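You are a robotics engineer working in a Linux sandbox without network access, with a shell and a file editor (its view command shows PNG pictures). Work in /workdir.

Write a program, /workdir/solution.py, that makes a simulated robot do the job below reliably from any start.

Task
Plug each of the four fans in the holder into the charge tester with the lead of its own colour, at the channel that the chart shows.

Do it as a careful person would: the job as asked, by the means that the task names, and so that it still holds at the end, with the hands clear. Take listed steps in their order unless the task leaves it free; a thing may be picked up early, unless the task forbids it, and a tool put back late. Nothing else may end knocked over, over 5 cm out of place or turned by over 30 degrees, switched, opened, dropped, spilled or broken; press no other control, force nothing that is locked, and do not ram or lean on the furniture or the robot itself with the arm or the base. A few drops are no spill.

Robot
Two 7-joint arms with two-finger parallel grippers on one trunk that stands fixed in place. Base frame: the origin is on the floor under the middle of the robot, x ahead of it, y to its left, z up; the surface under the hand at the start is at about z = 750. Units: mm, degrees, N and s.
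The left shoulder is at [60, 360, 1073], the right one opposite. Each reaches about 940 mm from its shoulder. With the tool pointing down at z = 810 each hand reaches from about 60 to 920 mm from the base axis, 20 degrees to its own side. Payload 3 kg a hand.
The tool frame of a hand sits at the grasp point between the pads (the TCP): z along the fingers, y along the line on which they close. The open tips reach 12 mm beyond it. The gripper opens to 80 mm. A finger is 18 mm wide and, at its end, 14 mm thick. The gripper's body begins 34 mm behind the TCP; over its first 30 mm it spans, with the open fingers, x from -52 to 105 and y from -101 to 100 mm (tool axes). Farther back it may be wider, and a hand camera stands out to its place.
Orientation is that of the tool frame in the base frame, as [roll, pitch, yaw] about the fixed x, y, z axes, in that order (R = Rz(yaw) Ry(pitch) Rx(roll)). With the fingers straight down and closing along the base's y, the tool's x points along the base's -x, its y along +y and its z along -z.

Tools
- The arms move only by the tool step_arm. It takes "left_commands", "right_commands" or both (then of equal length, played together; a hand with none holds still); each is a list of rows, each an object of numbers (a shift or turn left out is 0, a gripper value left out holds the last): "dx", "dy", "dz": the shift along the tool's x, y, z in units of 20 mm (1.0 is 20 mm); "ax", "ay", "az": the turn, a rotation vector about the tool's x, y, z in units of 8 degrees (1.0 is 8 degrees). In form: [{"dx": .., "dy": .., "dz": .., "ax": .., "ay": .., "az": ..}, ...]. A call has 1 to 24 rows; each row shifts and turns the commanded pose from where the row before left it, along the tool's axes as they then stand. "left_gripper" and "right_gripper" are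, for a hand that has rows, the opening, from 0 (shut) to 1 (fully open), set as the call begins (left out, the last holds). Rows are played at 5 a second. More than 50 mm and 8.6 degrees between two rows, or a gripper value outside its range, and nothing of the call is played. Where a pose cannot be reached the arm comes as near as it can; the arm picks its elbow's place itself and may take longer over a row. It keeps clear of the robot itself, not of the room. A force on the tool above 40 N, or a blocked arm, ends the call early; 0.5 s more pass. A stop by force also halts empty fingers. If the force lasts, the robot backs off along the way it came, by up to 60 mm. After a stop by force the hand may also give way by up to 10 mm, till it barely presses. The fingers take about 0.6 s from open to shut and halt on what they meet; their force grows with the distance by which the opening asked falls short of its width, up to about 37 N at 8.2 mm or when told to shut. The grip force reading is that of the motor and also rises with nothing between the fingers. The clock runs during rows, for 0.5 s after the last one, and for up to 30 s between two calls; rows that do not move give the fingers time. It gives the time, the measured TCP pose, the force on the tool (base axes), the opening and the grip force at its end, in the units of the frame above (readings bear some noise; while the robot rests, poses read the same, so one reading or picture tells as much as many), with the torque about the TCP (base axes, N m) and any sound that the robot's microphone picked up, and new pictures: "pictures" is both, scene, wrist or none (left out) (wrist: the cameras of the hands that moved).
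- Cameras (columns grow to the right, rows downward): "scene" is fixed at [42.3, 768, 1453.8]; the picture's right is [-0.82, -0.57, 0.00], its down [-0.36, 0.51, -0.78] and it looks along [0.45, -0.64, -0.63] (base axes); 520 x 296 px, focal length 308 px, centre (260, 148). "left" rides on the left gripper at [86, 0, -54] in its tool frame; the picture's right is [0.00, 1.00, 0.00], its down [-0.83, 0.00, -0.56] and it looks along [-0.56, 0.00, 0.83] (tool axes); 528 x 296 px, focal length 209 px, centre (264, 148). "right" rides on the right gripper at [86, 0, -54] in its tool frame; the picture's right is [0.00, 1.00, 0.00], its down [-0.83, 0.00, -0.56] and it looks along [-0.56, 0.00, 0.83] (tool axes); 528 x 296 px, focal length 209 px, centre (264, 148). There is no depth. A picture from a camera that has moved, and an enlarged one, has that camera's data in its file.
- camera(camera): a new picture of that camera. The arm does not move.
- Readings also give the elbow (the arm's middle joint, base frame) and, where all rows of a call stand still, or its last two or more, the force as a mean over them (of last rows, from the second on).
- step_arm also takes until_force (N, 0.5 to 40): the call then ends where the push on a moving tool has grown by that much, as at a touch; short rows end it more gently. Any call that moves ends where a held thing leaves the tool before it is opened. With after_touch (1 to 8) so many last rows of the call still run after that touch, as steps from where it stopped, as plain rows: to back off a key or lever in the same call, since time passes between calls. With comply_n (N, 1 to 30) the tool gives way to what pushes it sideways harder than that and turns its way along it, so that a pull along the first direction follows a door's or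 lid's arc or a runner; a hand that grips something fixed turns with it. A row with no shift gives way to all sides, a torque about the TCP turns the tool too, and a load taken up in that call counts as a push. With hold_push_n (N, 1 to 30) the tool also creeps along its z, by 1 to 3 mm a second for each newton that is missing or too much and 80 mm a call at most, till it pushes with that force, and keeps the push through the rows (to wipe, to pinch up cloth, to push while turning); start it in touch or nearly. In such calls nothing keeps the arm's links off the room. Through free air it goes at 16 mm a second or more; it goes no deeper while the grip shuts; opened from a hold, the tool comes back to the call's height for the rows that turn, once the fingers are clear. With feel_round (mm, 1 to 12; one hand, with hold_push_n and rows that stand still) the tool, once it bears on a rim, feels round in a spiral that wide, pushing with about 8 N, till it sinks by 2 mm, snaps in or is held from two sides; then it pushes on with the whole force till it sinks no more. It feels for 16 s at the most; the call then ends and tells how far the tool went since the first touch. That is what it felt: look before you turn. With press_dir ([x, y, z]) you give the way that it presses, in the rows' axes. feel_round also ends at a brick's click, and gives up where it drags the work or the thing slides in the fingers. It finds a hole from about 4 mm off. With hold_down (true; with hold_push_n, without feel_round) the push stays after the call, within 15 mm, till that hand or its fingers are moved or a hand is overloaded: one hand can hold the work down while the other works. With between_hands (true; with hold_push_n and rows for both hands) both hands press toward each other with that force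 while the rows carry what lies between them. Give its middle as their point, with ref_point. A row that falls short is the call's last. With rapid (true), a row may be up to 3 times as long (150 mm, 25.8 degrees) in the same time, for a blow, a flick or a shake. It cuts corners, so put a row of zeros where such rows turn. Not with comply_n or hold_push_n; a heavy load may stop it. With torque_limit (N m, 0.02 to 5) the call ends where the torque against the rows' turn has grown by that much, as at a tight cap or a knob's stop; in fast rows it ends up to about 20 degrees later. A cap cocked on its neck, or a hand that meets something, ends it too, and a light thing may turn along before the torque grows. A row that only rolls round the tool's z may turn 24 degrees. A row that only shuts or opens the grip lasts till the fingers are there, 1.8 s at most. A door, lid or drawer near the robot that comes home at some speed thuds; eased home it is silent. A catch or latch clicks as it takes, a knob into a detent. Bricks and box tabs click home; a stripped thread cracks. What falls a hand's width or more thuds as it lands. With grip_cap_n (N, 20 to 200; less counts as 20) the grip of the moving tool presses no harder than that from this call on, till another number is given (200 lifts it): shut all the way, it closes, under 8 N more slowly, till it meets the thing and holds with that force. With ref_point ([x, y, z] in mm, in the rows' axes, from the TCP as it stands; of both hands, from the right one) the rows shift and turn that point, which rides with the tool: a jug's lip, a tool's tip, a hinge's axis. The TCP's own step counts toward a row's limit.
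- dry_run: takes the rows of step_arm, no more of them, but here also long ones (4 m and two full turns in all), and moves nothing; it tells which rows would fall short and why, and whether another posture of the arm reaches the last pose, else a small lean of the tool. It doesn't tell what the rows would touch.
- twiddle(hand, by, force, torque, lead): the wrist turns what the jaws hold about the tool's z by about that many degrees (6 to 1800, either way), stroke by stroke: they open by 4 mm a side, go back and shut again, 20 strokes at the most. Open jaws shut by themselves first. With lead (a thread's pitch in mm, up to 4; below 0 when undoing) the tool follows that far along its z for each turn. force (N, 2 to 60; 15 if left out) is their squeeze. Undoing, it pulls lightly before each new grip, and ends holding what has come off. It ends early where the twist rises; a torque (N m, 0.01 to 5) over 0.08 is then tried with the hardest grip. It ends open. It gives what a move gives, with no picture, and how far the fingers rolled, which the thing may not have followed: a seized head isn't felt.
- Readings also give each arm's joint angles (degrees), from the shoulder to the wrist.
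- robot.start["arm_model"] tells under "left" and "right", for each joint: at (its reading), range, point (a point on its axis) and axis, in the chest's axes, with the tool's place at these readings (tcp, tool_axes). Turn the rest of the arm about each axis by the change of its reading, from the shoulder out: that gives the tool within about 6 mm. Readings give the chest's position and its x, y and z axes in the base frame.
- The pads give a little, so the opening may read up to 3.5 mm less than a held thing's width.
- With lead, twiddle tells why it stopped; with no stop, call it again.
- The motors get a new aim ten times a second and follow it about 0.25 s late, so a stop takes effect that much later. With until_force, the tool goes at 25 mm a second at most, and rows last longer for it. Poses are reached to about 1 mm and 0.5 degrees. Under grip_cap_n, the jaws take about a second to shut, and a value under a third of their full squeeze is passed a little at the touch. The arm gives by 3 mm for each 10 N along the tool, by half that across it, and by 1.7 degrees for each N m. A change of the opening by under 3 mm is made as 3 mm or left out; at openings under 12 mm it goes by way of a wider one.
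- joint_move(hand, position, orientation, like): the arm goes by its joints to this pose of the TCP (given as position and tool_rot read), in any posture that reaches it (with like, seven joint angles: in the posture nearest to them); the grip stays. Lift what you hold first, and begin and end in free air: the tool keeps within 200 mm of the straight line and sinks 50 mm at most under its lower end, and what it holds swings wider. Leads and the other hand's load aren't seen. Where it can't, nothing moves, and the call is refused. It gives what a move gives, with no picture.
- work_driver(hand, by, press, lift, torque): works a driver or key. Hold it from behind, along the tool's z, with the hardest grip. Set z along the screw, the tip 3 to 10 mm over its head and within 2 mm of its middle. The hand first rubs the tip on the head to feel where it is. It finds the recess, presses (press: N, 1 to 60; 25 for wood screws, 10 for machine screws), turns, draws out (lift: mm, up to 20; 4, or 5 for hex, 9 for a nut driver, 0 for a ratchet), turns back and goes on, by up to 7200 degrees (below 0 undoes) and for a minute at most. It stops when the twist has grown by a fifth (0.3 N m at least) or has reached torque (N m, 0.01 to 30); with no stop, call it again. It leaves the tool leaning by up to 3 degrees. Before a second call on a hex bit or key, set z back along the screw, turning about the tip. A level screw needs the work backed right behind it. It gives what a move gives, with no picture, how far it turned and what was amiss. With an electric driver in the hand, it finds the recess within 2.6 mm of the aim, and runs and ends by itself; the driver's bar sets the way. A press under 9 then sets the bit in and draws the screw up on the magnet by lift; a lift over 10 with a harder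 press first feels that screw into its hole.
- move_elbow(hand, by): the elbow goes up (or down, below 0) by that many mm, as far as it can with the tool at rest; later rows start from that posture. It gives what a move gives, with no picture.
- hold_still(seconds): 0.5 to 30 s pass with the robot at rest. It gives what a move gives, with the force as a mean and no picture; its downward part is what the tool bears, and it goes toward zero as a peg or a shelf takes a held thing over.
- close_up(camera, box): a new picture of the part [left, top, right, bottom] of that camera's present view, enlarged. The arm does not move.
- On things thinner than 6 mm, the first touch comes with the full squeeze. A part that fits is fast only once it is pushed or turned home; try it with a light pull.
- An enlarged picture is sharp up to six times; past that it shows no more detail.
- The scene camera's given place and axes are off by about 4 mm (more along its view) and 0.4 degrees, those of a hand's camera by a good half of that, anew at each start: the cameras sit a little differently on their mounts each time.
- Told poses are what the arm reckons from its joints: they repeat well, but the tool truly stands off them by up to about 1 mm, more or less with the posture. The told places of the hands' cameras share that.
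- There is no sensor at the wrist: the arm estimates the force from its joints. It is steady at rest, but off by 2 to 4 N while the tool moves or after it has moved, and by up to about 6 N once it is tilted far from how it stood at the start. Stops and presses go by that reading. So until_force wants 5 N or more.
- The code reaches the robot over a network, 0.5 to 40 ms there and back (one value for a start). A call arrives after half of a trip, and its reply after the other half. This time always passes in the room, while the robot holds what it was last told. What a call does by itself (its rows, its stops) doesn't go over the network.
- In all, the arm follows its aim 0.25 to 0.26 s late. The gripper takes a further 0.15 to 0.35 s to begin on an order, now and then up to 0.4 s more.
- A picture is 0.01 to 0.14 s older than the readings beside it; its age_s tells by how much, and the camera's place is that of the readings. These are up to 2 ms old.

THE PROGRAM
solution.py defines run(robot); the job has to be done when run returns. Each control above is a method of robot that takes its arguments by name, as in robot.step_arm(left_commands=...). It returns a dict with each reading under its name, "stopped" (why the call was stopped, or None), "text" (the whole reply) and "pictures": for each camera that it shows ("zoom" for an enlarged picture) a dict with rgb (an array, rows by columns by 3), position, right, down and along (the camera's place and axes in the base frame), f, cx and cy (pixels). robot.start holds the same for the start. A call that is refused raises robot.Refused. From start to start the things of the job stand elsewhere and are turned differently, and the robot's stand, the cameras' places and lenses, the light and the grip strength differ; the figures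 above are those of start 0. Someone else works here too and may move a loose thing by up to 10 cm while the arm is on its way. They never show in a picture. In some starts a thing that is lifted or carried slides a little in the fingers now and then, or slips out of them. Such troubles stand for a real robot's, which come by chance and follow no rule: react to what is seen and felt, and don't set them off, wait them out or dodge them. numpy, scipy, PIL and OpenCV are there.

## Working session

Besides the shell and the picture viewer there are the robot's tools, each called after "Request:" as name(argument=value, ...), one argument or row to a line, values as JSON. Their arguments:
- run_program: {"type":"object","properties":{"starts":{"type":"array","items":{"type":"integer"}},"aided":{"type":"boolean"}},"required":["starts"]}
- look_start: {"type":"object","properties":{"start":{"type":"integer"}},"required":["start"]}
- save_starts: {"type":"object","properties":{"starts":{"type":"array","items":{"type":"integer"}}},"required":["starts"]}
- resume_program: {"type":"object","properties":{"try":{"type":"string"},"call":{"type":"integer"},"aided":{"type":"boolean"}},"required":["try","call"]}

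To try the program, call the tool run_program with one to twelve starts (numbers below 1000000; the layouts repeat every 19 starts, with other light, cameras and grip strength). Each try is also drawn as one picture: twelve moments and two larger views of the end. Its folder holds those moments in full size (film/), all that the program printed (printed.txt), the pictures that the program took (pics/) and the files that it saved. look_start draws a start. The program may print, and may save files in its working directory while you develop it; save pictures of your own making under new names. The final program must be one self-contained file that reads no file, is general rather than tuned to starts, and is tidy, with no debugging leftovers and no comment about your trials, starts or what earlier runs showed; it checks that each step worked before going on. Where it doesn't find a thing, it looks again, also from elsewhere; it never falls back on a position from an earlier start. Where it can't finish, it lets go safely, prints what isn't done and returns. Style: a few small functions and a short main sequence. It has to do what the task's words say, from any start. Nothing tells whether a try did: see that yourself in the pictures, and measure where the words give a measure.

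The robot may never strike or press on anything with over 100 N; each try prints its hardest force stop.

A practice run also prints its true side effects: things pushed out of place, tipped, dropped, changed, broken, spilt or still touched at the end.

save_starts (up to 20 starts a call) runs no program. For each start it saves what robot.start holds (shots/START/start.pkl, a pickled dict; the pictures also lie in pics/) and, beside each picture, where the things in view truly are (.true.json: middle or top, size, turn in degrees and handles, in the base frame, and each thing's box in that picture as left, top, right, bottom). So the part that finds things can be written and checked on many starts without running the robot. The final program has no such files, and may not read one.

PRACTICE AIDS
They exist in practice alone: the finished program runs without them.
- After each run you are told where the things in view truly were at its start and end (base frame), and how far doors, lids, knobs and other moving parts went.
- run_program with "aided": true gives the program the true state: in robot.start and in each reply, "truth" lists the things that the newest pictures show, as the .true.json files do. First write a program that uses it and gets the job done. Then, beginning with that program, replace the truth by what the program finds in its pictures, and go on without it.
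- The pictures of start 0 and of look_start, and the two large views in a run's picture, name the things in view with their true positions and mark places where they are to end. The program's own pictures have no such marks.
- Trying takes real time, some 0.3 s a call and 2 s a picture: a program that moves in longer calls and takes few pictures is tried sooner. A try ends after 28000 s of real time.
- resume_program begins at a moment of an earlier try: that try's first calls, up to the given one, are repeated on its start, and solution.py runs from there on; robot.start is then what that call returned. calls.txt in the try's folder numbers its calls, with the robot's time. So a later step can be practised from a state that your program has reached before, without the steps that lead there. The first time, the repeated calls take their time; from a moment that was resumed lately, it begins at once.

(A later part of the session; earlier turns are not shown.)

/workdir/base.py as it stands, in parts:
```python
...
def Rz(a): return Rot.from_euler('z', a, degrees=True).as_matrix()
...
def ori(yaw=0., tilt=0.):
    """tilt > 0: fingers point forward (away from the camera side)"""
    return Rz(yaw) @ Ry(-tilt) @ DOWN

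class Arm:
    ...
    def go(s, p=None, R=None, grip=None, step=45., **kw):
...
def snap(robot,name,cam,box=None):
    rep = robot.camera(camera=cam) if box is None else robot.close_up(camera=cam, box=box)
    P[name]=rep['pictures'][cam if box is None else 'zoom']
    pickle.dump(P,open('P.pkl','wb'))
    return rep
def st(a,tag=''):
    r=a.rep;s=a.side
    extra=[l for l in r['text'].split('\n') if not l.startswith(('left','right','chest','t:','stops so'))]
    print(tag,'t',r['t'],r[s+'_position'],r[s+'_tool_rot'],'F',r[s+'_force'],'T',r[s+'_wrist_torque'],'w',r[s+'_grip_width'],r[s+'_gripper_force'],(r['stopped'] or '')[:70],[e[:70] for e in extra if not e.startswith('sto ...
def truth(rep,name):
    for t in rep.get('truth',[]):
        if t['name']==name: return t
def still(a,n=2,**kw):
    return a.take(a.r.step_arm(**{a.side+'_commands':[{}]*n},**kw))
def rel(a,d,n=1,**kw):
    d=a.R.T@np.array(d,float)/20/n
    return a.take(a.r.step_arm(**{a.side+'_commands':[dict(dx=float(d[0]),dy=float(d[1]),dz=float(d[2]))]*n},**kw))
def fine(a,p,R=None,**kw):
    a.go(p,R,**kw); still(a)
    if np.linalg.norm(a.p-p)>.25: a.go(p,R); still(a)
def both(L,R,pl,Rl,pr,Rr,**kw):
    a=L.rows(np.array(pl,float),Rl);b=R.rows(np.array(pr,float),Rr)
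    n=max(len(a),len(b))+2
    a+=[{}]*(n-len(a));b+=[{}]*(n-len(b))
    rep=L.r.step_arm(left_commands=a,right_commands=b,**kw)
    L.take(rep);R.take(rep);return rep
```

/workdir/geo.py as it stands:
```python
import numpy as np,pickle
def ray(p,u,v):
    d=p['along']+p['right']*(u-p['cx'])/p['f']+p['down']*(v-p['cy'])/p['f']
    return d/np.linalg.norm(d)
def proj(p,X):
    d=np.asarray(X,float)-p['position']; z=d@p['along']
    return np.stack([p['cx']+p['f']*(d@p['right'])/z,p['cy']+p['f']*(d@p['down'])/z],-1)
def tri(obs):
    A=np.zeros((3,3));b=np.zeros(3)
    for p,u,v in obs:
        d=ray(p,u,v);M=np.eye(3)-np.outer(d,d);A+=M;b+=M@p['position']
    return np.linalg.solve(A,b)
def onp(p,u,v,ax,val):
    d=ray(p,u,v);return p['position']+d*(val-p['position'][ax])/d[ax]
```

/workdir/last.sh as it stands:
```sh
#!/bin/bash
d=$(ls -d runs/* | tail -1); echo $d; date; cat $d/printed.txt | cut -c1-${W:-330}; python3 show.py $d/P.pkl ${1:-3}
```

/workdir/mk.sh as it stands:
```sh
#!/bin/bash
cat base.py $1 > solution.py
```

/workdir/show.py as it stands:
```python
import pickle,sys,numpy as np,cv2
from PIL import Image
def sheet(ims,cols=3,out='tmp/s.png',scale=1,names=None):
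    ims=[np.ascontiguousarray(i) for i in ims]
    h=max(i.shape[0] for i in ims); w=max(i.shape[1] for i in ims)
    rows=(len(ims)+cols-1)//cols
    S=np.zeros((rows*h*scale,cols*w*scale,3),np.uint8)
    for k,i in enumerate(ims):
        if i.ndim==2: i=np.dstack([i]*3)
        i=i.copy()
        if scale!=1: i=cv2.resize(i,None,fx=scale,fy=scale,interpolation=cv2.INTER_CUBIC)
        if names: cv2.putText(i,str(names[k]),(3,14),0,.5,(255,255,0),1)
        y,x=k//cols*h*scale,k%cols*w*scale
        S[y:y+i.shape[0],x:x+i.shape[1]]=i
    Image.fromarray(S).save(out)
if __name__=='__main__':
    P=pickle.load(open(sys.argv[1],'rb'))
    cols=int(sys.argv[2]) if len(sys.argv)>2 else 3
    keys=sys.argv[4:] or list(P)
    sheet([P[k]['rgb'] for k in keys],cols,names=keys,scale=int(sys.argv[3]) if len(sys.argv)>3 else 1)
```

View /workdir/tmp/s.png

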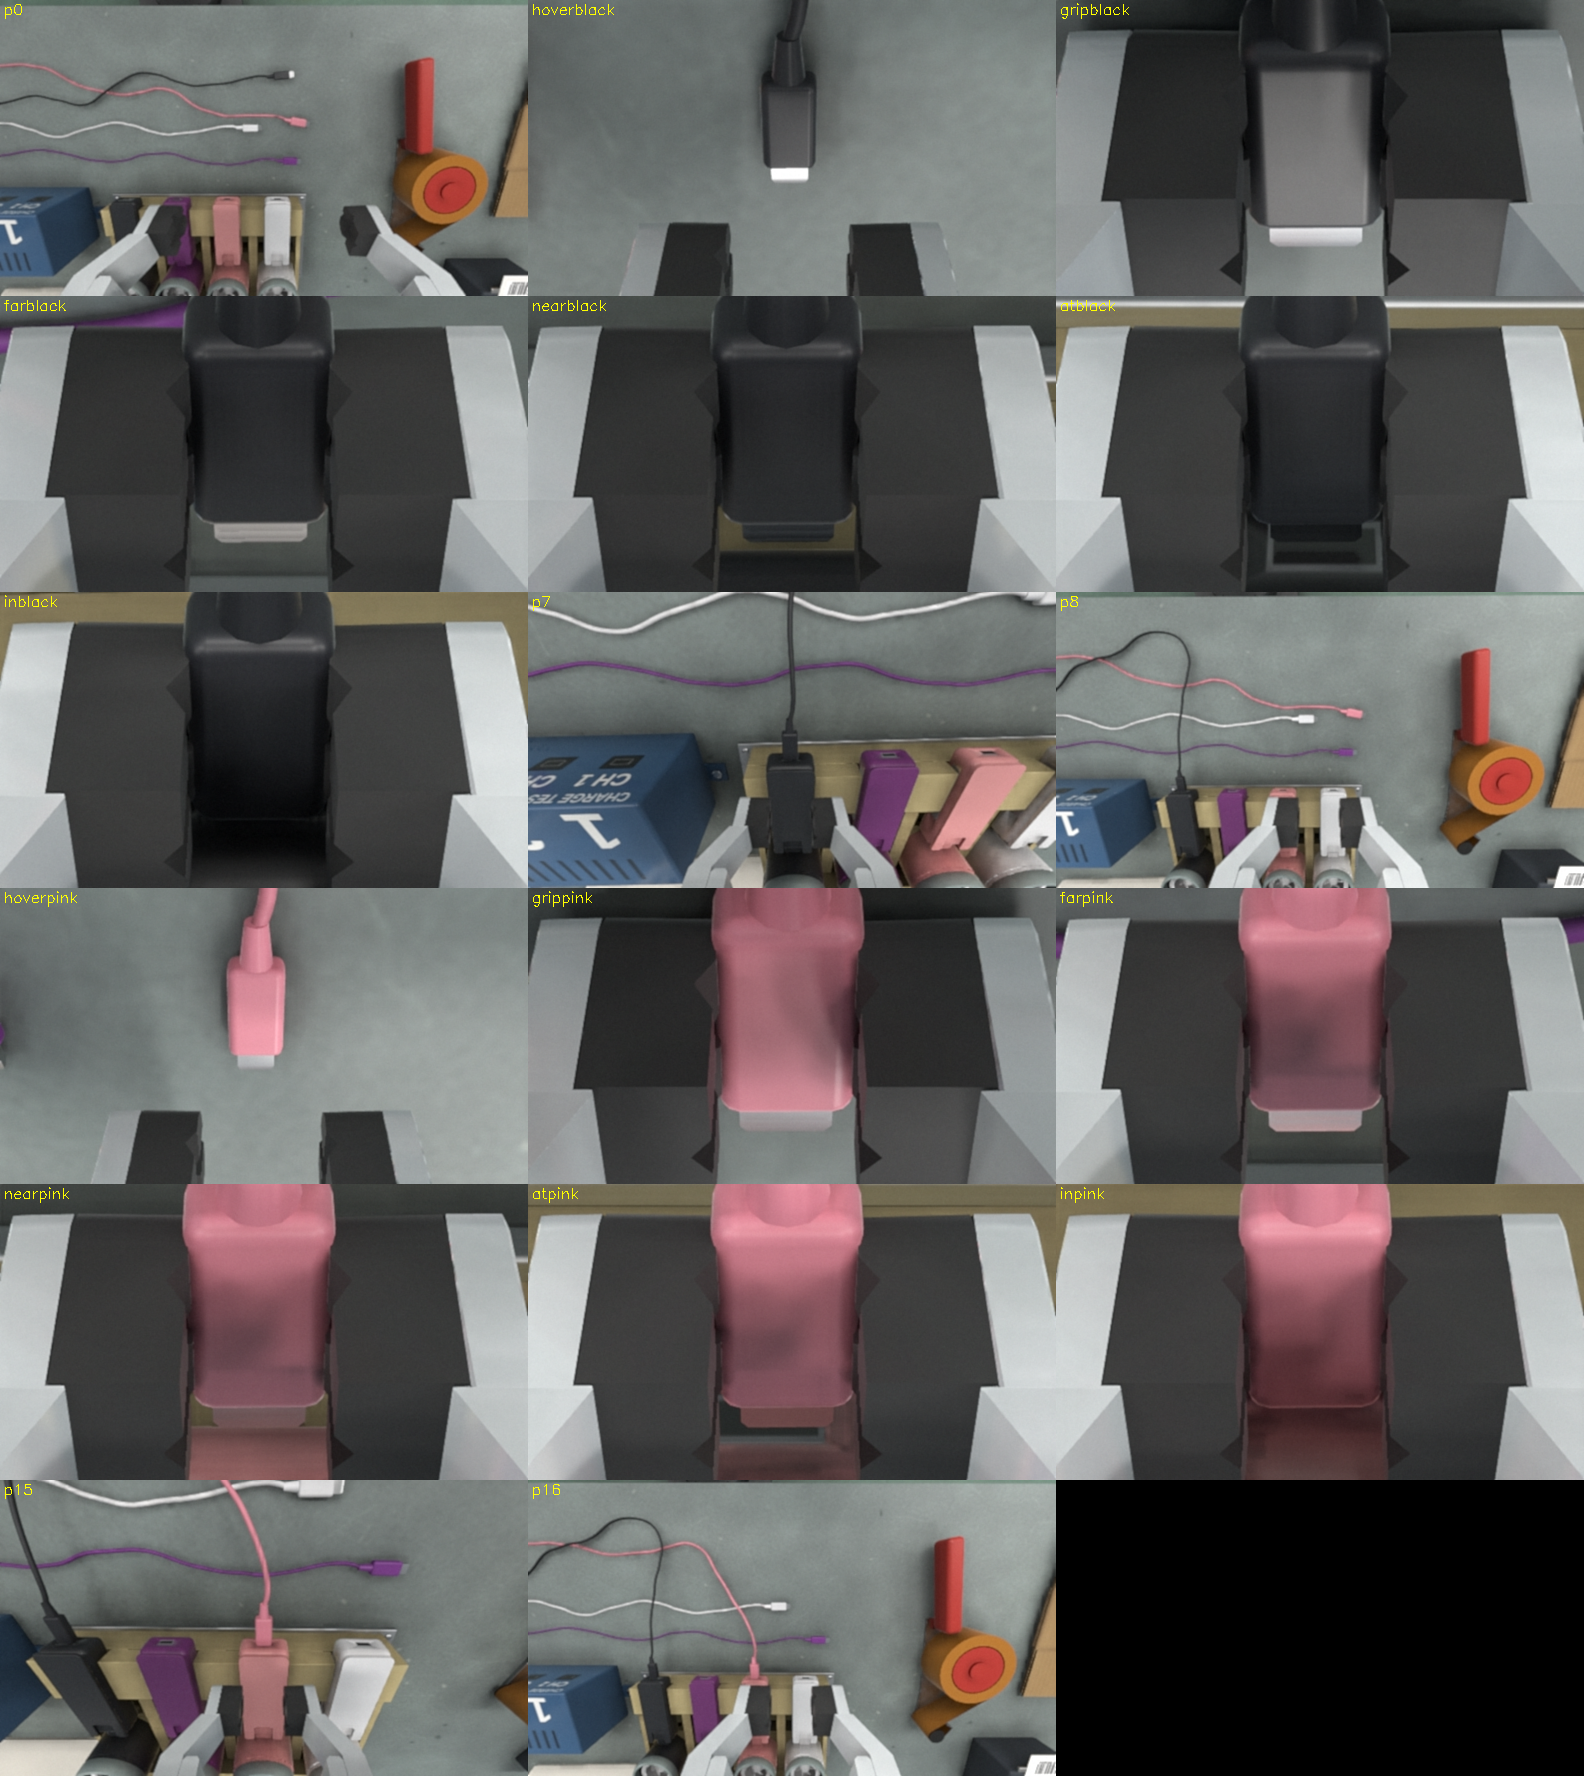

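```bash
cd /workdir; cat > e11.py <<'E'
def run(robot):
    L, R = Arm(robot,'left'), Arm(robot,'right')
    def pose(a,name):
        t=truth(snap(robot,f'p{len(P)}',a.side),name); print(t['name'],t['centre'],t['yaw'],t['tilt'],t['foot_top_z'])
        h=t['yaw']+90; u=np.array([np.cos(np.radians(h)),np.sin(np.radians(h)),0])
        return np.array(t['centre']),h,u
    L.go([500,560,900],ori(-60,10)); L.go([520,560,830],ori(-90,20)); still(L)
    snap(robot,'side','left'); snap(robot,'sidez','left',[132,60,396,208])
    L.go([480,480,1000],ori(-45,10))
    for col,tilt,dst in (('white',25,(400,400)),('purple',25,(395,310)),('pink',-28,(385,255))):
        name=f'small {col} plug'
        L.go([440,320,1000],ori(0,-22))
        c,h,u=pose(L,name)
        O=ori(h-90,tilt); fw=Rz(h-90)@[1,0,0]
        s=np.sign(tilt)
        low=O@np.array([9*s,0,12])
        p=c-fw*6*s-low; p[2]=750-low[2]
        L.go(p+[0,0,40],O,grip=.56); still(L); print(L.rep['left_joint angles'])
        snap(robot,'hover'+col,'left',[176,130,352,230])
        fine(L,p+[0,0,9],O); st(L); print(p)
        rel(L,[0,0,-10],12,until_force=5); st(L,'touch')
        rel(L,[0,0,.7]); st(L); z=L.p[2]
        still(L,7,left_gripper=0); st(L,'grip')
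        snap(robot,'grip'+col,'left',[176,170,352,270])
        rel(L,[0,0,25],3); st(L)
        d=np.r_[dst-c[:2],0]
        rel(L,d,8); st(L); pose(L,name)
        rel(L,[0,0,-24],4); still(L); st(L)
        still(L,5,left_gripper=.6)
        rel(L,[0,0,40],3); pose(L,name)
    L.go([440,320,1000],ori(0,-22)); pose(L,name)
E
./mk.sh e11.py
```

```text
(no output)
```

Request:
run_program(
  starts=[1],
  aided=true,
)

```text
start 1: the program ran to its end; ended at 78 s after 71 calls; force stops 0; side effects: none; picture: runs/015_start1/film.png
truly, at the start (base frame, mm): white lead middle [454.0, 154.0, 752.0]; small white plug middle [504.0, 411.0, 754.0], turned -11.0 degrees; wide white plug middle [403.0, -106.0, 754.0], turned 170.0 degrees; pink lead middle [324.0, 8.0, 754.0]; small pink plug middle [309.0, 271.0, 754.0], turned 3.0 degrees; wide pink plug middle [336.0, -258.0, 754.0], turned 178.0 degrees; purple lead middle [452.0, 55.0, 753.0]; small purple plug middle [484.0, 314.0, 754.0], turned -5.0 degrees; wide purple plug middle [421.0, -208.0, 754.0], turned 173.0 degrees; black lead middle [328.0, 12.0, 752.0]; small black plug middle [350.0, 274.0, 754.0], turned -6.0 degrees; wide black plug middle [300.0, -254.0, 754.0], turned 175.0 degrees; white test fan middle [598.0, 340.0, 804.0], turned -180.0 degrees; pink test fan middle [598.0, 264.0, 804.0], turned -180.0 degrees; purple test fan middle [598.0, 188.0, 804.0], turned -180.0 degrees; black test fan middle [598.0, 112.0, 804.0], turned -180.0 degrees
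truly, at the end (base frame, mm): white lead middle [416.0, 158.0, 753.0]; small white plug middle [401.0, 415.0, 754.0], turned -17.0 degrees; wide white plug middle [403.0, -102.0, 754.0], turned 167.0 degrees; pink lead middle [350.0, 3.0, 753.0]; small pink plug middle [383.0, 250.0, 754.0], turned 9.0 degrees; wide pink plug middle [336.0, -258.0, 754.0], turned 179.0 degrees; purple lead middle [435.0, 53.0, 753.0]; small purple plug middle [401.0, 310.0, 754.0], turned -3.0 degrees; wide purple plug middle [421.0, -208.0, 754.0], turned 175.0 degrees; black lead middle [328.0, 12.0, 753.0]; small black plug middle [350.0, 274.0, 754.0], turned -6.0 degrees; wide black plug middle [300.0, -254.0, 754.0], turned 174.0 degrees; white test fan middle [598.0, 340.0, 804.0], turned -180.0 degrees; pink test fan middle [598.0, 264.0, 804.0], turned -180.0 degrees; purple test fan middle [598.0, 188.0, 804.0], turned -180.0 degrees; black test fan middle [598.0, 112.0, 804.0], turned -180.0 degrees
truly, parts that move: brown carton right top flap turns from 90 (shut) to 0 (open) degrees: -0 at the start, -0 to -0 on the way, -0 at the end
 24.7, 168.6] F [0.7, -0.8, -0.6] T [0.14, -0.16, -0.03] w 29.3 22.6  []
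small white plug [419.0, 403.0, 781.0] -11.0 95 [776.0, 786.0]
 t 25.4 [416.7, 404.2, 786.5] [-179.5, 24.1, 168.8] F [0.6, -0.7, 0.1] T [0.01, -0.28, 0.04] w 29.3 23.3  []
small white plug [422.0, 414.0, 754.0] 12.0 90 [750.0, 758.0]
small purple plug [463.0, 318.0, 754.0] 0.0 90 [750.0, 758.0]
[-90.3, -40.4, 117.0, 151.1, 124.7, 23.9, -83.3]
 t 38.7 [460.1, 317.8, 773.4] [-179.9, 25.0, -179.9] F [-0.6, -0.4, 1.1] T [0.19, -0.21, 0.13] w 44.4 0.1  []
[460.09 318.   764.68]
touch t 41.1 [459.5, 317.6, 769.2] [179.7, 25.2, 180.0] F [-0.5, -1.2, 3.9] T [-0.08, -0.33, 0.13] w 44.4 0.2 stopped in row 9 (left hand): the force on the tool changed by as much []
 t 41.8 [459.4, 317.6, 769.6] [179.7, 25.2, 180.0] F [-0.7, -0.6, 2.5] T [-0.1, -0.3, 0.11] w 44.4 0.1  []
grip t 44.2 [460.1, 316.8, 769.8] [179.8, 25.2, 180.0] F [-1.6, -0.7, 4.1] T [-0.05, -0.34, -0.02] w 22.9 23.2  []
 t 45.3 [459.5, 317.5, 794.0] [179.7, 25.1, 180.0] F [-1.3, -1.3, 0.0] T [0.22, -0.27, -0.03] w 22.9 23.1  []
 t 47.4 [392.0, 309.4, 793.4] [179.7, 25.1, 180.0] F [-0.5, -0.8, 0.4] T [0.16, -0.23, 0.07] w 22.9 22.9  []
small purple plug [398.0, 313.0, 778.0] -3.0 91 [774.0, 782.0]
 t 49.7 [392.1, 309.6, 770.3] [179.7, 25.1, 180.0] F [0.7, -1.2, 2.0] T [0.23, -0.15, 0.13] w 22.9 23.0  []
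small purple plug [398.0, 302.0, 754.0] -2.0 90 [750.0, 758.0]
small pink plug [309.0, 271.0, 754.0] 3.0 90 [750.0, 757.0]
[-75.2, -41.9, 102.8, 156.3, 58.1, 66.3, -26.1]
 t 61.4 [312.3, 270.8, 773.7] [-179.9, -28.1, -176.9] F [0.1, 0.0, -0.5] T [0.28, -0.03, 0.18] w 44.9 0.3  []
[312.68 271.19 764.82]
touch t 64.3 [313.4, 270.6, 765.2] [-179.8, -28.2, -177.0] F [-0.5, 0.1, 3.7] T [0.16, -0.13, 0.34] w 44.7 0.1  []
 t 65.0 [313.7, 270.6, 765.7] [179.8, -28.0, -177.3] F [-0.8, 0.0, 3.2] T [0.15, -0.18, 0.2] w 44.7 0.1  []
grip t 67.4 [313.2, 270.7, 765.8] [-179.8, -28.1, -177.1] F [-0.8, 0.6, 4.8] T [0.17, -0.13, 0.11] w 29.6 23.1  []
 t 68.5 [313.2, 270.9, 790.4] [-179.9, -28.0, -177.1] F [0.0, -0.5, -0.6] T [0.26, -0.13, 0.02] w 29.6 22.4  []
 t 70.6 [388.6, 254.7, 789.8] [-179.9, -28.0, -177.0] F [0.7, 0.4, -1.2] T [0.17, 0.08, 0.12] w 29.6 23.3  []
small pink plug [384.0, 255.0, 778.0] 1.0 90 [774.0, 782.0]
 t 72.9 [389.0, 254.6, 766.4] [180.0, -28.0, -177.0] F [0.6, 0.6, 2.4] T [0.23, -0.07, 0.39] w 29.6 23.7  []
small pink plug [383.0, 250.0, 754.0] 9.0 90 [750.0, 757.0]
small pink plug [383.0, 250.0, 754.0] 9.0 90 [750.0, 757.0]
```

```bash
cd /workdir; W=200 ./last.sh 3 | head -30
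```

```text
runs/015_start1
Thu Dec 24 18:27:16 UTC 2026
small white plug [504.0, 411.0, 754.0] -11.0 90 [750.0, 757.0]
[-59.1, 33.9, 56.8, 153.6, 45.3, -25.3, -70.4]
 t 14.7 [501.1, 411.7, 773.5] [179.9, 25.2, 169.0] F [-1.6, -1.4, 0.3] T [0.06, -0.33, 0.09] w 44.9 0.0  []
[501.14 411.56 764.68]
touch t 17.4 [501.0, 411.6, 767.0] [-180.0, 25.2, 169.0] F [-1.0, -1.5, 2.8] T [0.28, -0.2, 0.15] w 44.9 0.0 stopped in row 11 (left hand): the force on the tool changed by as muc []
 t 18.2 [501.1, 411.7, 766.9] [179.9, 25.2, 169.0] F [-1.3, -1.6, 2.6] T [0.25, -0.2, 0.16] w 44.9 0.1  []
grip t 20.5 [501.0, 411.9, 766.9] [-180.0, 24.9, 169.0] F [-1.3, -0.9, 1.8] T [0.07, -0.31, -0.01] w 29.3 23.3  []
 t 21.6 [500.8, 411.8, 791.7] [-180.0, 24.8, 169.0] F [0.5, 0.4, 0.7] T [0.11, -0.12, -0.07] w 29.3 23.2  []
 t 23.6 [415.5, 403.0, 792.8] [180.0, 24.7, 168.6] F [0.7, -0.8, -0.6] T [0.14, -0.16, -0.03] w 29.3 22.6  []
small white plug [419.0, 403.0, 781.0] -11.0 95 [776.0, 786.0]
 t 25.4 [416.7, 404.2, 786.5] [-179.5, 24.1, 168.8] F [0.6, -0.7, 0.1] T [0.01, -0.28, 0.04] w 29.3 23.3  []
small white plug [422.0, 414.0, 754.0] 12.0 90 [750.0, 758.0]
small purple plug [463.0, 318.0, 754.0] 0.0 90 [750.0, 758.0]
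[-90.3, -40.4, 117.0, 151.1, 124.7, 23.9, -83.3]
 t 38.7 [460.1, 317.8, 773.4] [-179.9, 25.0, -179.9] F [-0.6, -0.4, 1.1] T [0.19, -0.21, 0.13] w 44.4 0.1  []
[460.09 318.   764.68]
touch t 41.1 [459.5, 317.6, 769.2] [179.7, 25.2, 180.0] F [-0.5, -1.2, 3.9] T [-0.08, -0.33, 0.13] w 44.4 0.2 stopped in row 9 (left hand): the force on the tool changed by as much []
 t 41.8 [459.4, 317.6, 769.6] [179.7, 25.2, 180.0] F [-0.7, -0.6, 2.5] T [-0.1, -0.3, 0.11] w 44.4 0.1  []
grip t 44.2 [460.1, 316.8, 769.8] [179.8, 25.2, 180.0] F [-1.6, -0.7, 4.1] T [-0.05, -0.34, -0.02] w 22.9 23.2  []
 t 45.3 [459.5, 317.5, 794.0] [179.7, 25.1, 180.0] F [-1.3, -1.3, 0.0] T [0.22, -0.27, -0.03] w 22.9 23.1  []
 t 47.4 [392.0, 309.4, 793.4] [179.7, 25.1, 180.0] F [-0.5, -0.8, 0.4] T [0.16, -0.23, 0.07] w 22.9 22.9  []
small purple plug [398.0, 313.0, 778.0] -3.0 91 [774.0, 782.0]
 t 49.7 [392.1, 309.6, 770.3] [179.7, 25.1, 180.0] F [0.7, -1.2, 2.0] T [0.23, -0.15, 0.13] w 22.9 23.0  []
small purple plug [398.0, 302.0, 754.0] -2.0 90 [750.0, 758.0]
small pink plug [309.0, 271.0, 754.0] 3.0 90 [750.0, 757.0]
[-75.2, -41.9, 102.8, 156.3, 58.1, 66.3, -26.1]
 t 61.4 [312.3, 270.8, 773.7] [-179.9, -28.1, -176.9] F [0.1, 0.0, -0.5] T [0.28, -0.03, 0.18] w 44.9 0.3  []
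[312.68 271.19 764.82]
```

View /workdir/tmp/s.png

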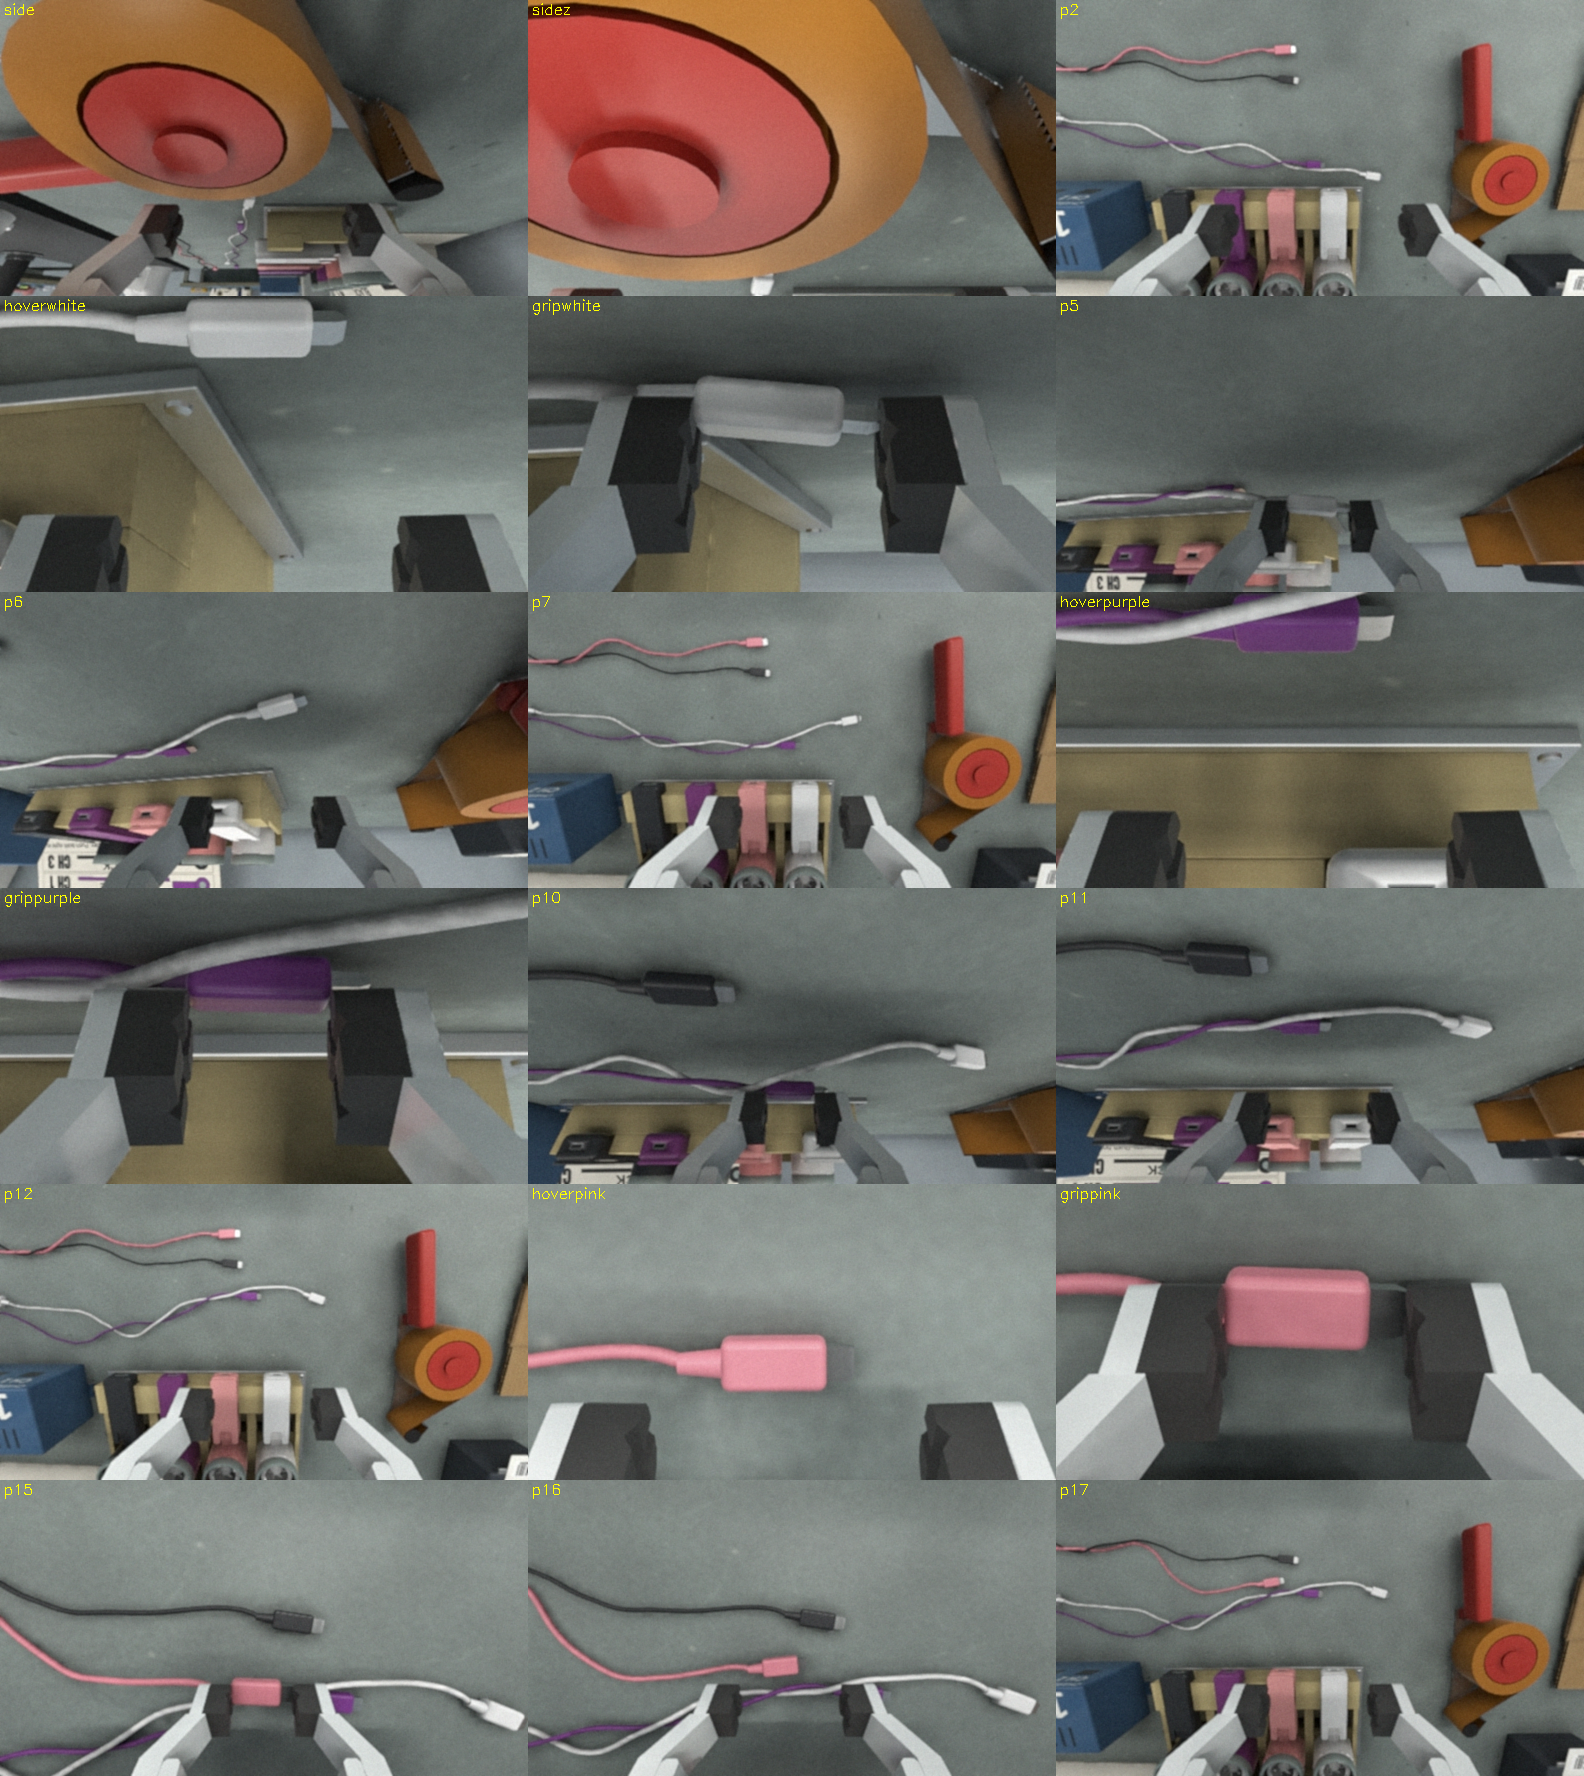

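```bash
cd /workdir; cat > c1.py <<'E'
import pickle,glob,numpy as np,cv2
from geo import *
from show import sheet
np.set_printoptions(precision=2,suppress=True,linewidth=200)
def ortho(p,x0,x1,y0,y1,z,s=1):
    xs=np.arange(x0,x1,1/s);ys=np.arange(y0,y1,1/s)
    X=np.stack([*np.meshgrid(xs,ys,indexing='ij'),np.full((len(xs),len(ys)),z)],-1)
    uv=proj(p,X).astype(np.float32)
    return cv2.remap(p['rgb'],uv[...,0],uv[...,1],cv2.INTER_LINEAR)
ims=[]
for d in sorted(glob.glob('runs/010_*')):
    P=pickle.load(open(d+'/P.pkl','rb'));T=pickle.load(open(d+'/T.pkl','rb'))
    X0=T['white test fan']['centre'][0]-88;yw=T['white test fan']['centre'][1]
    for kind,key in (('small','L2z'),('wide','R2z')):
        p=P[key];I=np.log(p['rgb'].astype(np.float32)+4)
        tab=np.median(I.reshape(-1,3),0);o=f'{d[9:]:8s}{kind:6s}{np.exp(tab)-4} '
        for c in ('white','pink','purple','black'):
            t=T.get(f'{kind} {c} plug')
            if not t: continue
            h=np.radians(t['yaw']+90);u=np.array([np.cos(h),np.sin(h),0])
            X=np.array(t['centre'])-u*4;X[2]=757
            a,b=proj(p,X).round().astype(int)
            if 3<a<525 and 3<b<293:
                r=np.median(I[b-2:b+3,a-3:a+4].reshape(-1,3),0)-tab
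                o+=f' {c[:2]}{np.array([r.mean(),r[0]-r[1],r[2]-r[1]])}'
            else: o+=' '*22
        print(o)
    ims.append(np.concatenate([ortho(P['R2'],200,X0+60,yw-700,yw-300,755),ortho(P['L2'],200,X0+60,yw-300,yw+250,755)],1)[::-1,::-1])
sheet(ims,2)
E
python3 c1.py
```

```text
start1  small [110. 117. 113.]                        pi[0.3  0.46 0.1 ]                       bl[-0.51  0.03  0.03]
start1  wide  [115. 126. 125.]  wh[0.57 0.05 0.02] pi[0.36 0.47 0.11] pu[-0.2   0.66  0.74] bl[-0.5   0.05  0.03]
start10 small [102. 106. 101.]                        pi[0.36 0.45 0.09] pu[-0.22  0.66  0.71] bl[-0.79  0.04  0.07]
start10 wide  [94. 98. 94.]  wh[0.56 0.05 0.03] pi[0.35 0.49 0.12] pu[-0.23  0.68  0.75]                      
start12 small [153. 172. 176.]                        pi[0.28 0.38 0.09] pu[-0.2   0.63  0.7 ] bl[-0.76  0.02  0.06]
start12 wide  [124. 119. 113.]  wh[0.52 0.05 0.02] pi[0.31 0.48 0.11] pu[-0.19  0.68  0.75] bl[-0.49  0.04  0.02]
start13 small [ 95. 106. 106.]  wh[0.57 0.06 0.02] pi[0.39 0.47 0.1 ]                       bl[-0.64  0.05  0.05]
start13 wide  [107. 112. 109.]  wh[0.58 0.06 0.02] pi[0.4  0.47 0.1 ] pu[-0.24  0.68  0.73]                      
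start2  small [112. 118. 116.]  wh[0.57 0.05 0.02] pi[0.27 0.49 0.11] pu[-0.22  0.64  0.72] bl[-0.29  0.05  0.03]
start2  wide  [125. 131. 130.]  wh[0.59 0.06 0.02] pi[0.36 0.45 0.1 ] pu[-0.23  0.67  0.73] bl[-0.71  0.05  0.05]
start3  small [138. 140. 124.]  wh[0.54 0.05 0.05] pi[0.31 0.45 0.11] pu[-0.18  0.62  0.69] bl[-0.43  0.06  0.04]
start3  wide  [134. 136. 119.]  wh[0.57 0.04 0.05] pi[0.19 0.5  0.14] pu[-0.24  0.68  0.75] bl[-0.6   0.04  0.05]
start4  small [101. 107. 103.]  wh[0.58 0.07 0.03] pi[0.36 0.43 0.1 ] pu[-0.23  0.65  0.73]                      
start4  wide  [107. 111. 108.]                                              pu[-0.25  0.67  0.75] bl[-0.63  0.05  0.06]
start7  small [103. 105. 104.]  wh[0.54 0.04 0.  ] pi[0.25 0.48 0.11] pu[-0.24  0.65  0.73] bl[-0.48  0.06  0.04]
start7  wide  [102. 107. 106.]  wh[0.58 0.06 0.03] pi[0.33 0.5  0.13] pu[-0.23  0.67  0.76] bl[-0.64  0.05  0.04]
```

View /workdir/tmp/s.png

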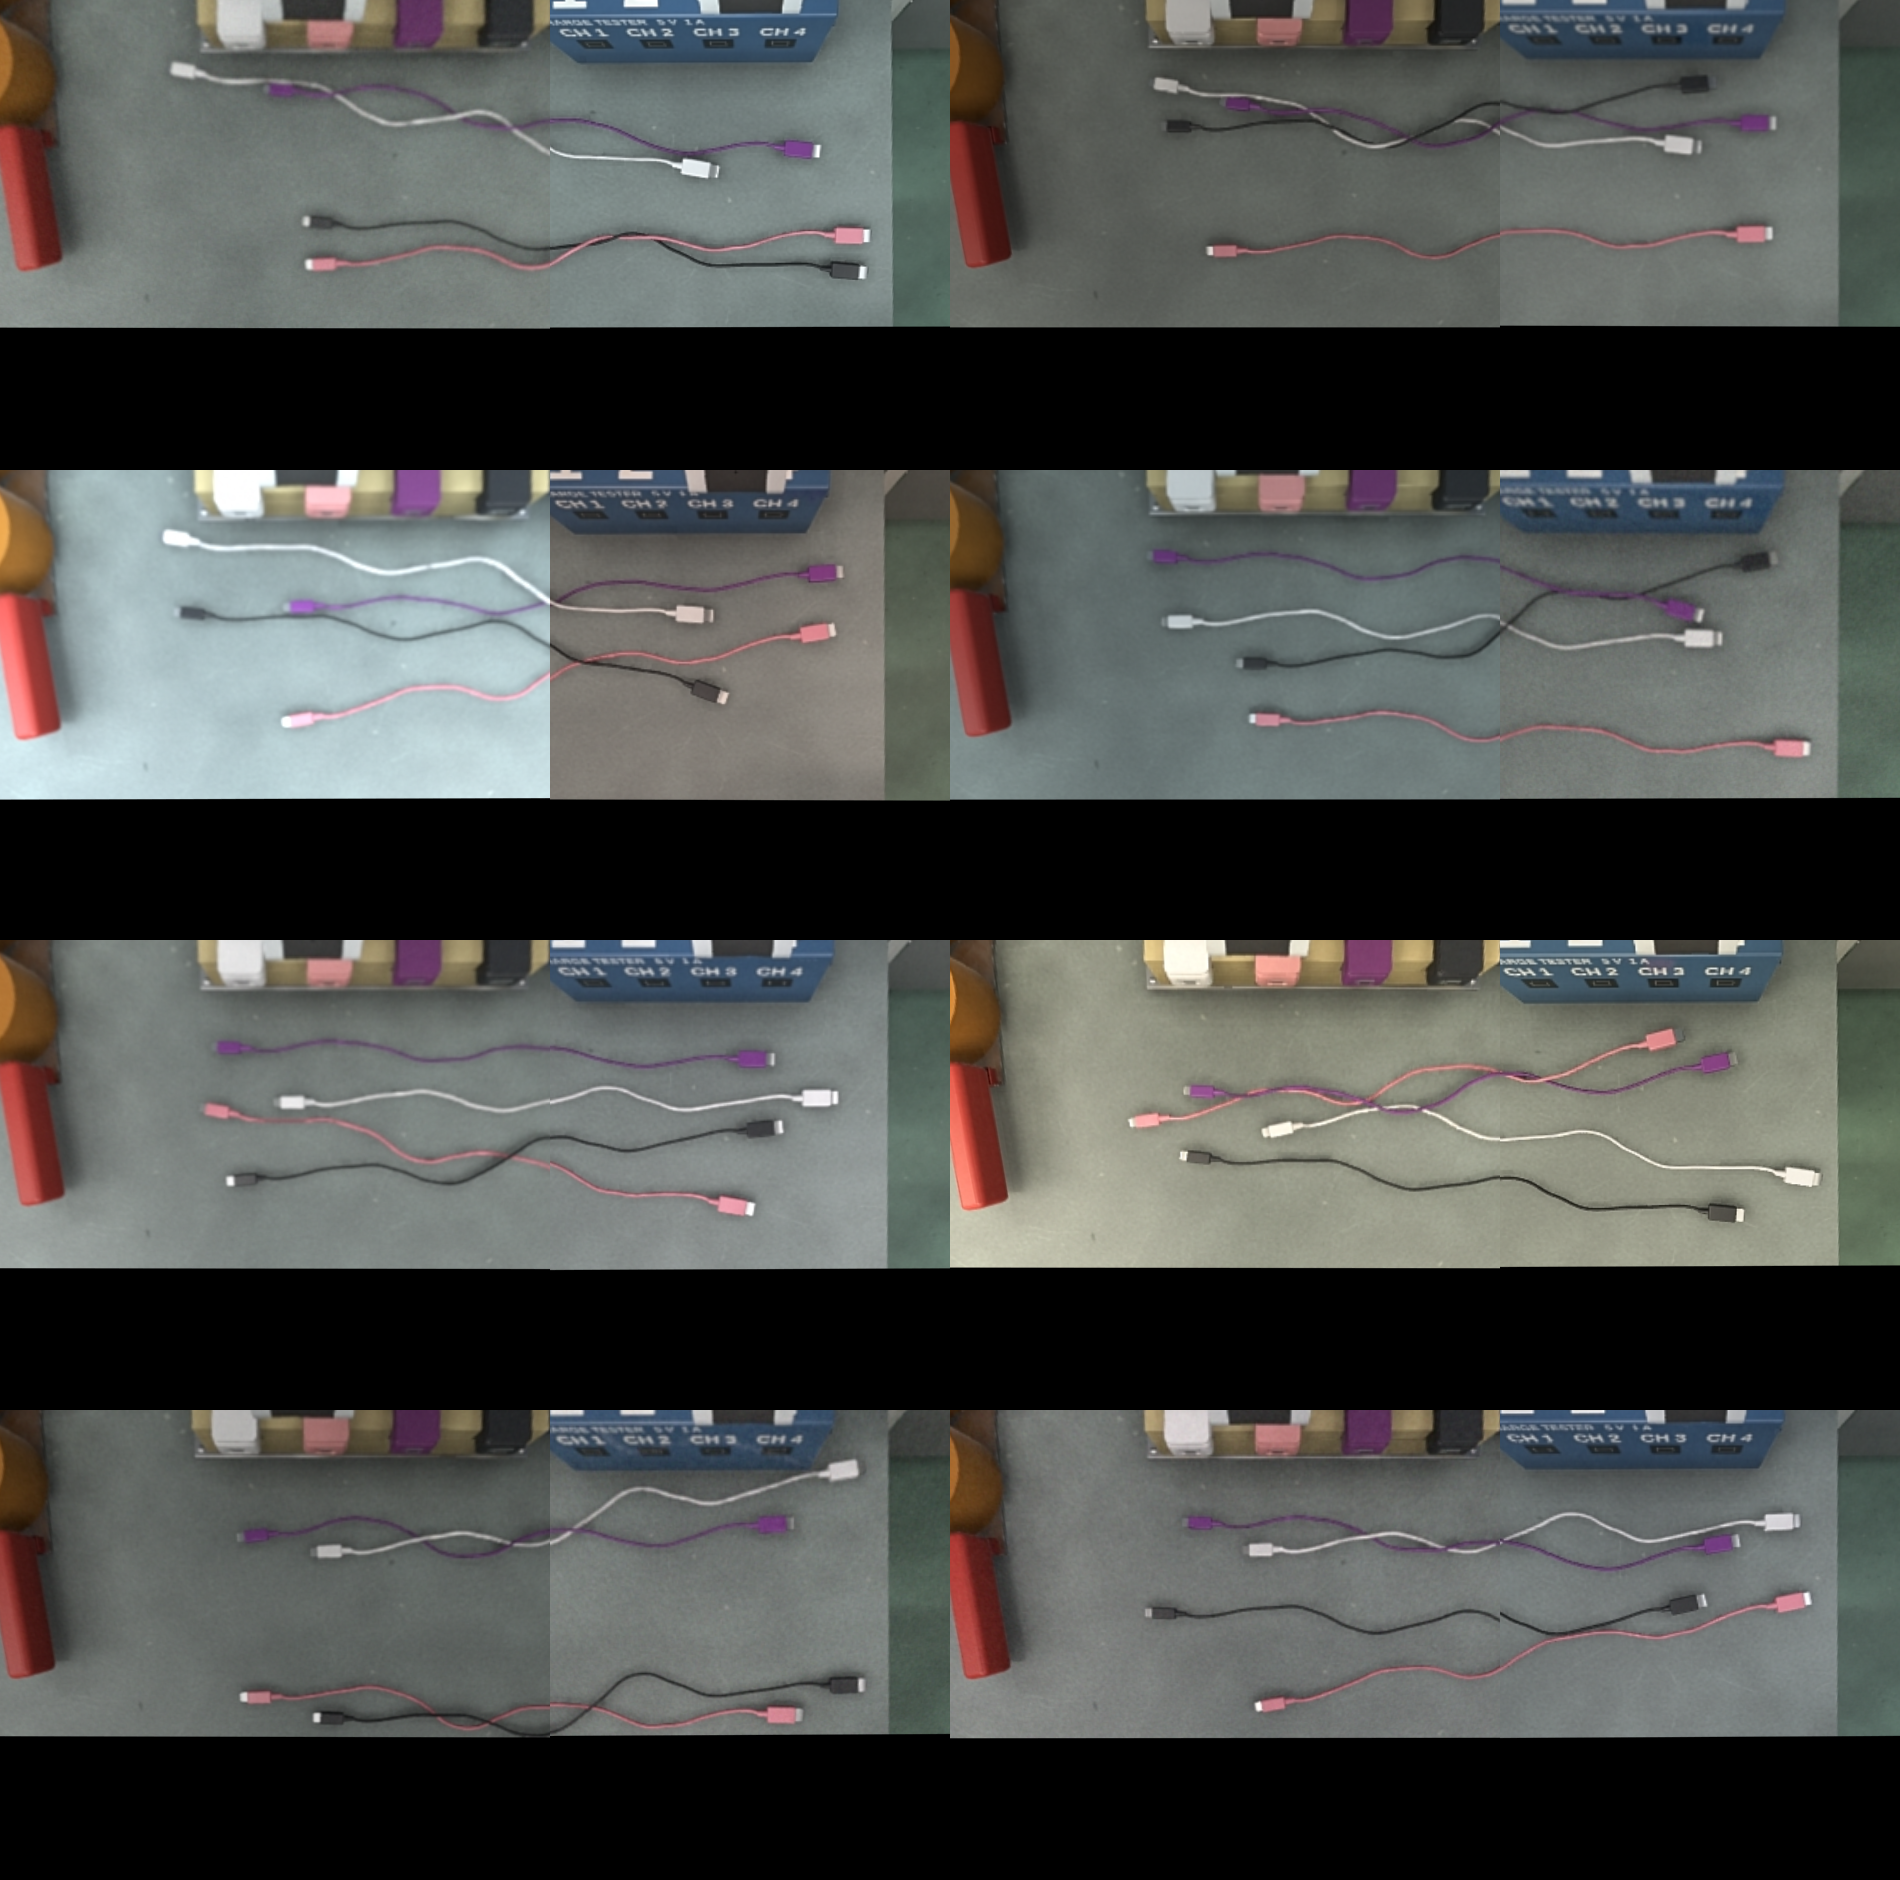

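```bash
cd /workdir; cat > e12.py <<'E'
def run(robot):
    L, R = Arm(robot,'left'), Arm(robot,'right')
    both(L,R,[480,380,1200],ori(0,0),[480,-60,1200],ori(0,0),left_gripper=0,right_gripper=0)
    both(L,R,L.p,L.R,R.p,R.R)
    snap(robot,'Lc','left',[198,196,330,270]); snap(robot,'Rc','right',[198,196,330,270])
    both(L,R,L.p,L.R,R.p,R.R,left_gripper=1,right_gripper=1);both(L,R,L.p,L.R,R.p,R.R)
    T={t['name']:t for t in snap(robot,'L1','left')['truth']}
    T.update({t['name']:t for t in snap(robot,'R1','right')['truth']})
    X0,yw=T['white test fan']['centre'][0]-88,T['white test fan']['centre'][1]
    both(L,R,[X0-50,yw+20,1050],ori(0,-20),[X0+20,yw-380,1080],ori(0,32))
    snap(robot,'chart','right')
    both(L,R,[X0-30,yw-114,880],ori(0,8),[X0-30,yw-440,880],ori(0,8))
    snap(robot,'Lrow','left',[110,40,418,212]); snap(robot,'Rrow','right',[110,40,418,212])
    from_ = lambda a,X: None
    for i in range(4):
        both(L,R,[X0-30,yw-76*i,830],ori(0,0),[X0-30,yw-359-54*i,830],ori(0,6))
        snap(robot,f'L{i}s','left',[198,140,330,214]); snap(robot,f'R{i}s','right',[198,130,330,204])
    both(L,R,[X0-70,yw-20,1000],ori(0,-22),[X0-70,yw-490,1000],ori(0,-22))
    T.update({t['name']:t for t in snap(robot,'L2','left')['truth']})
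    T.update({t['name']:t for t in snap(robot,'R2','right')['truth']})
    pickle.dump(T,open('T.pkl','wb'))
    if abs(robot.start['left_position'][0]-511.6)<1:
        L.go([420,360,866],ori(90,0))
        for x in (390,380,372,366,360,354):
            L.go([x,360,866]); print(L.p,L.rep['left_joint angles'])
E
./mk.sh e12.py
```

```text
(no output)
```

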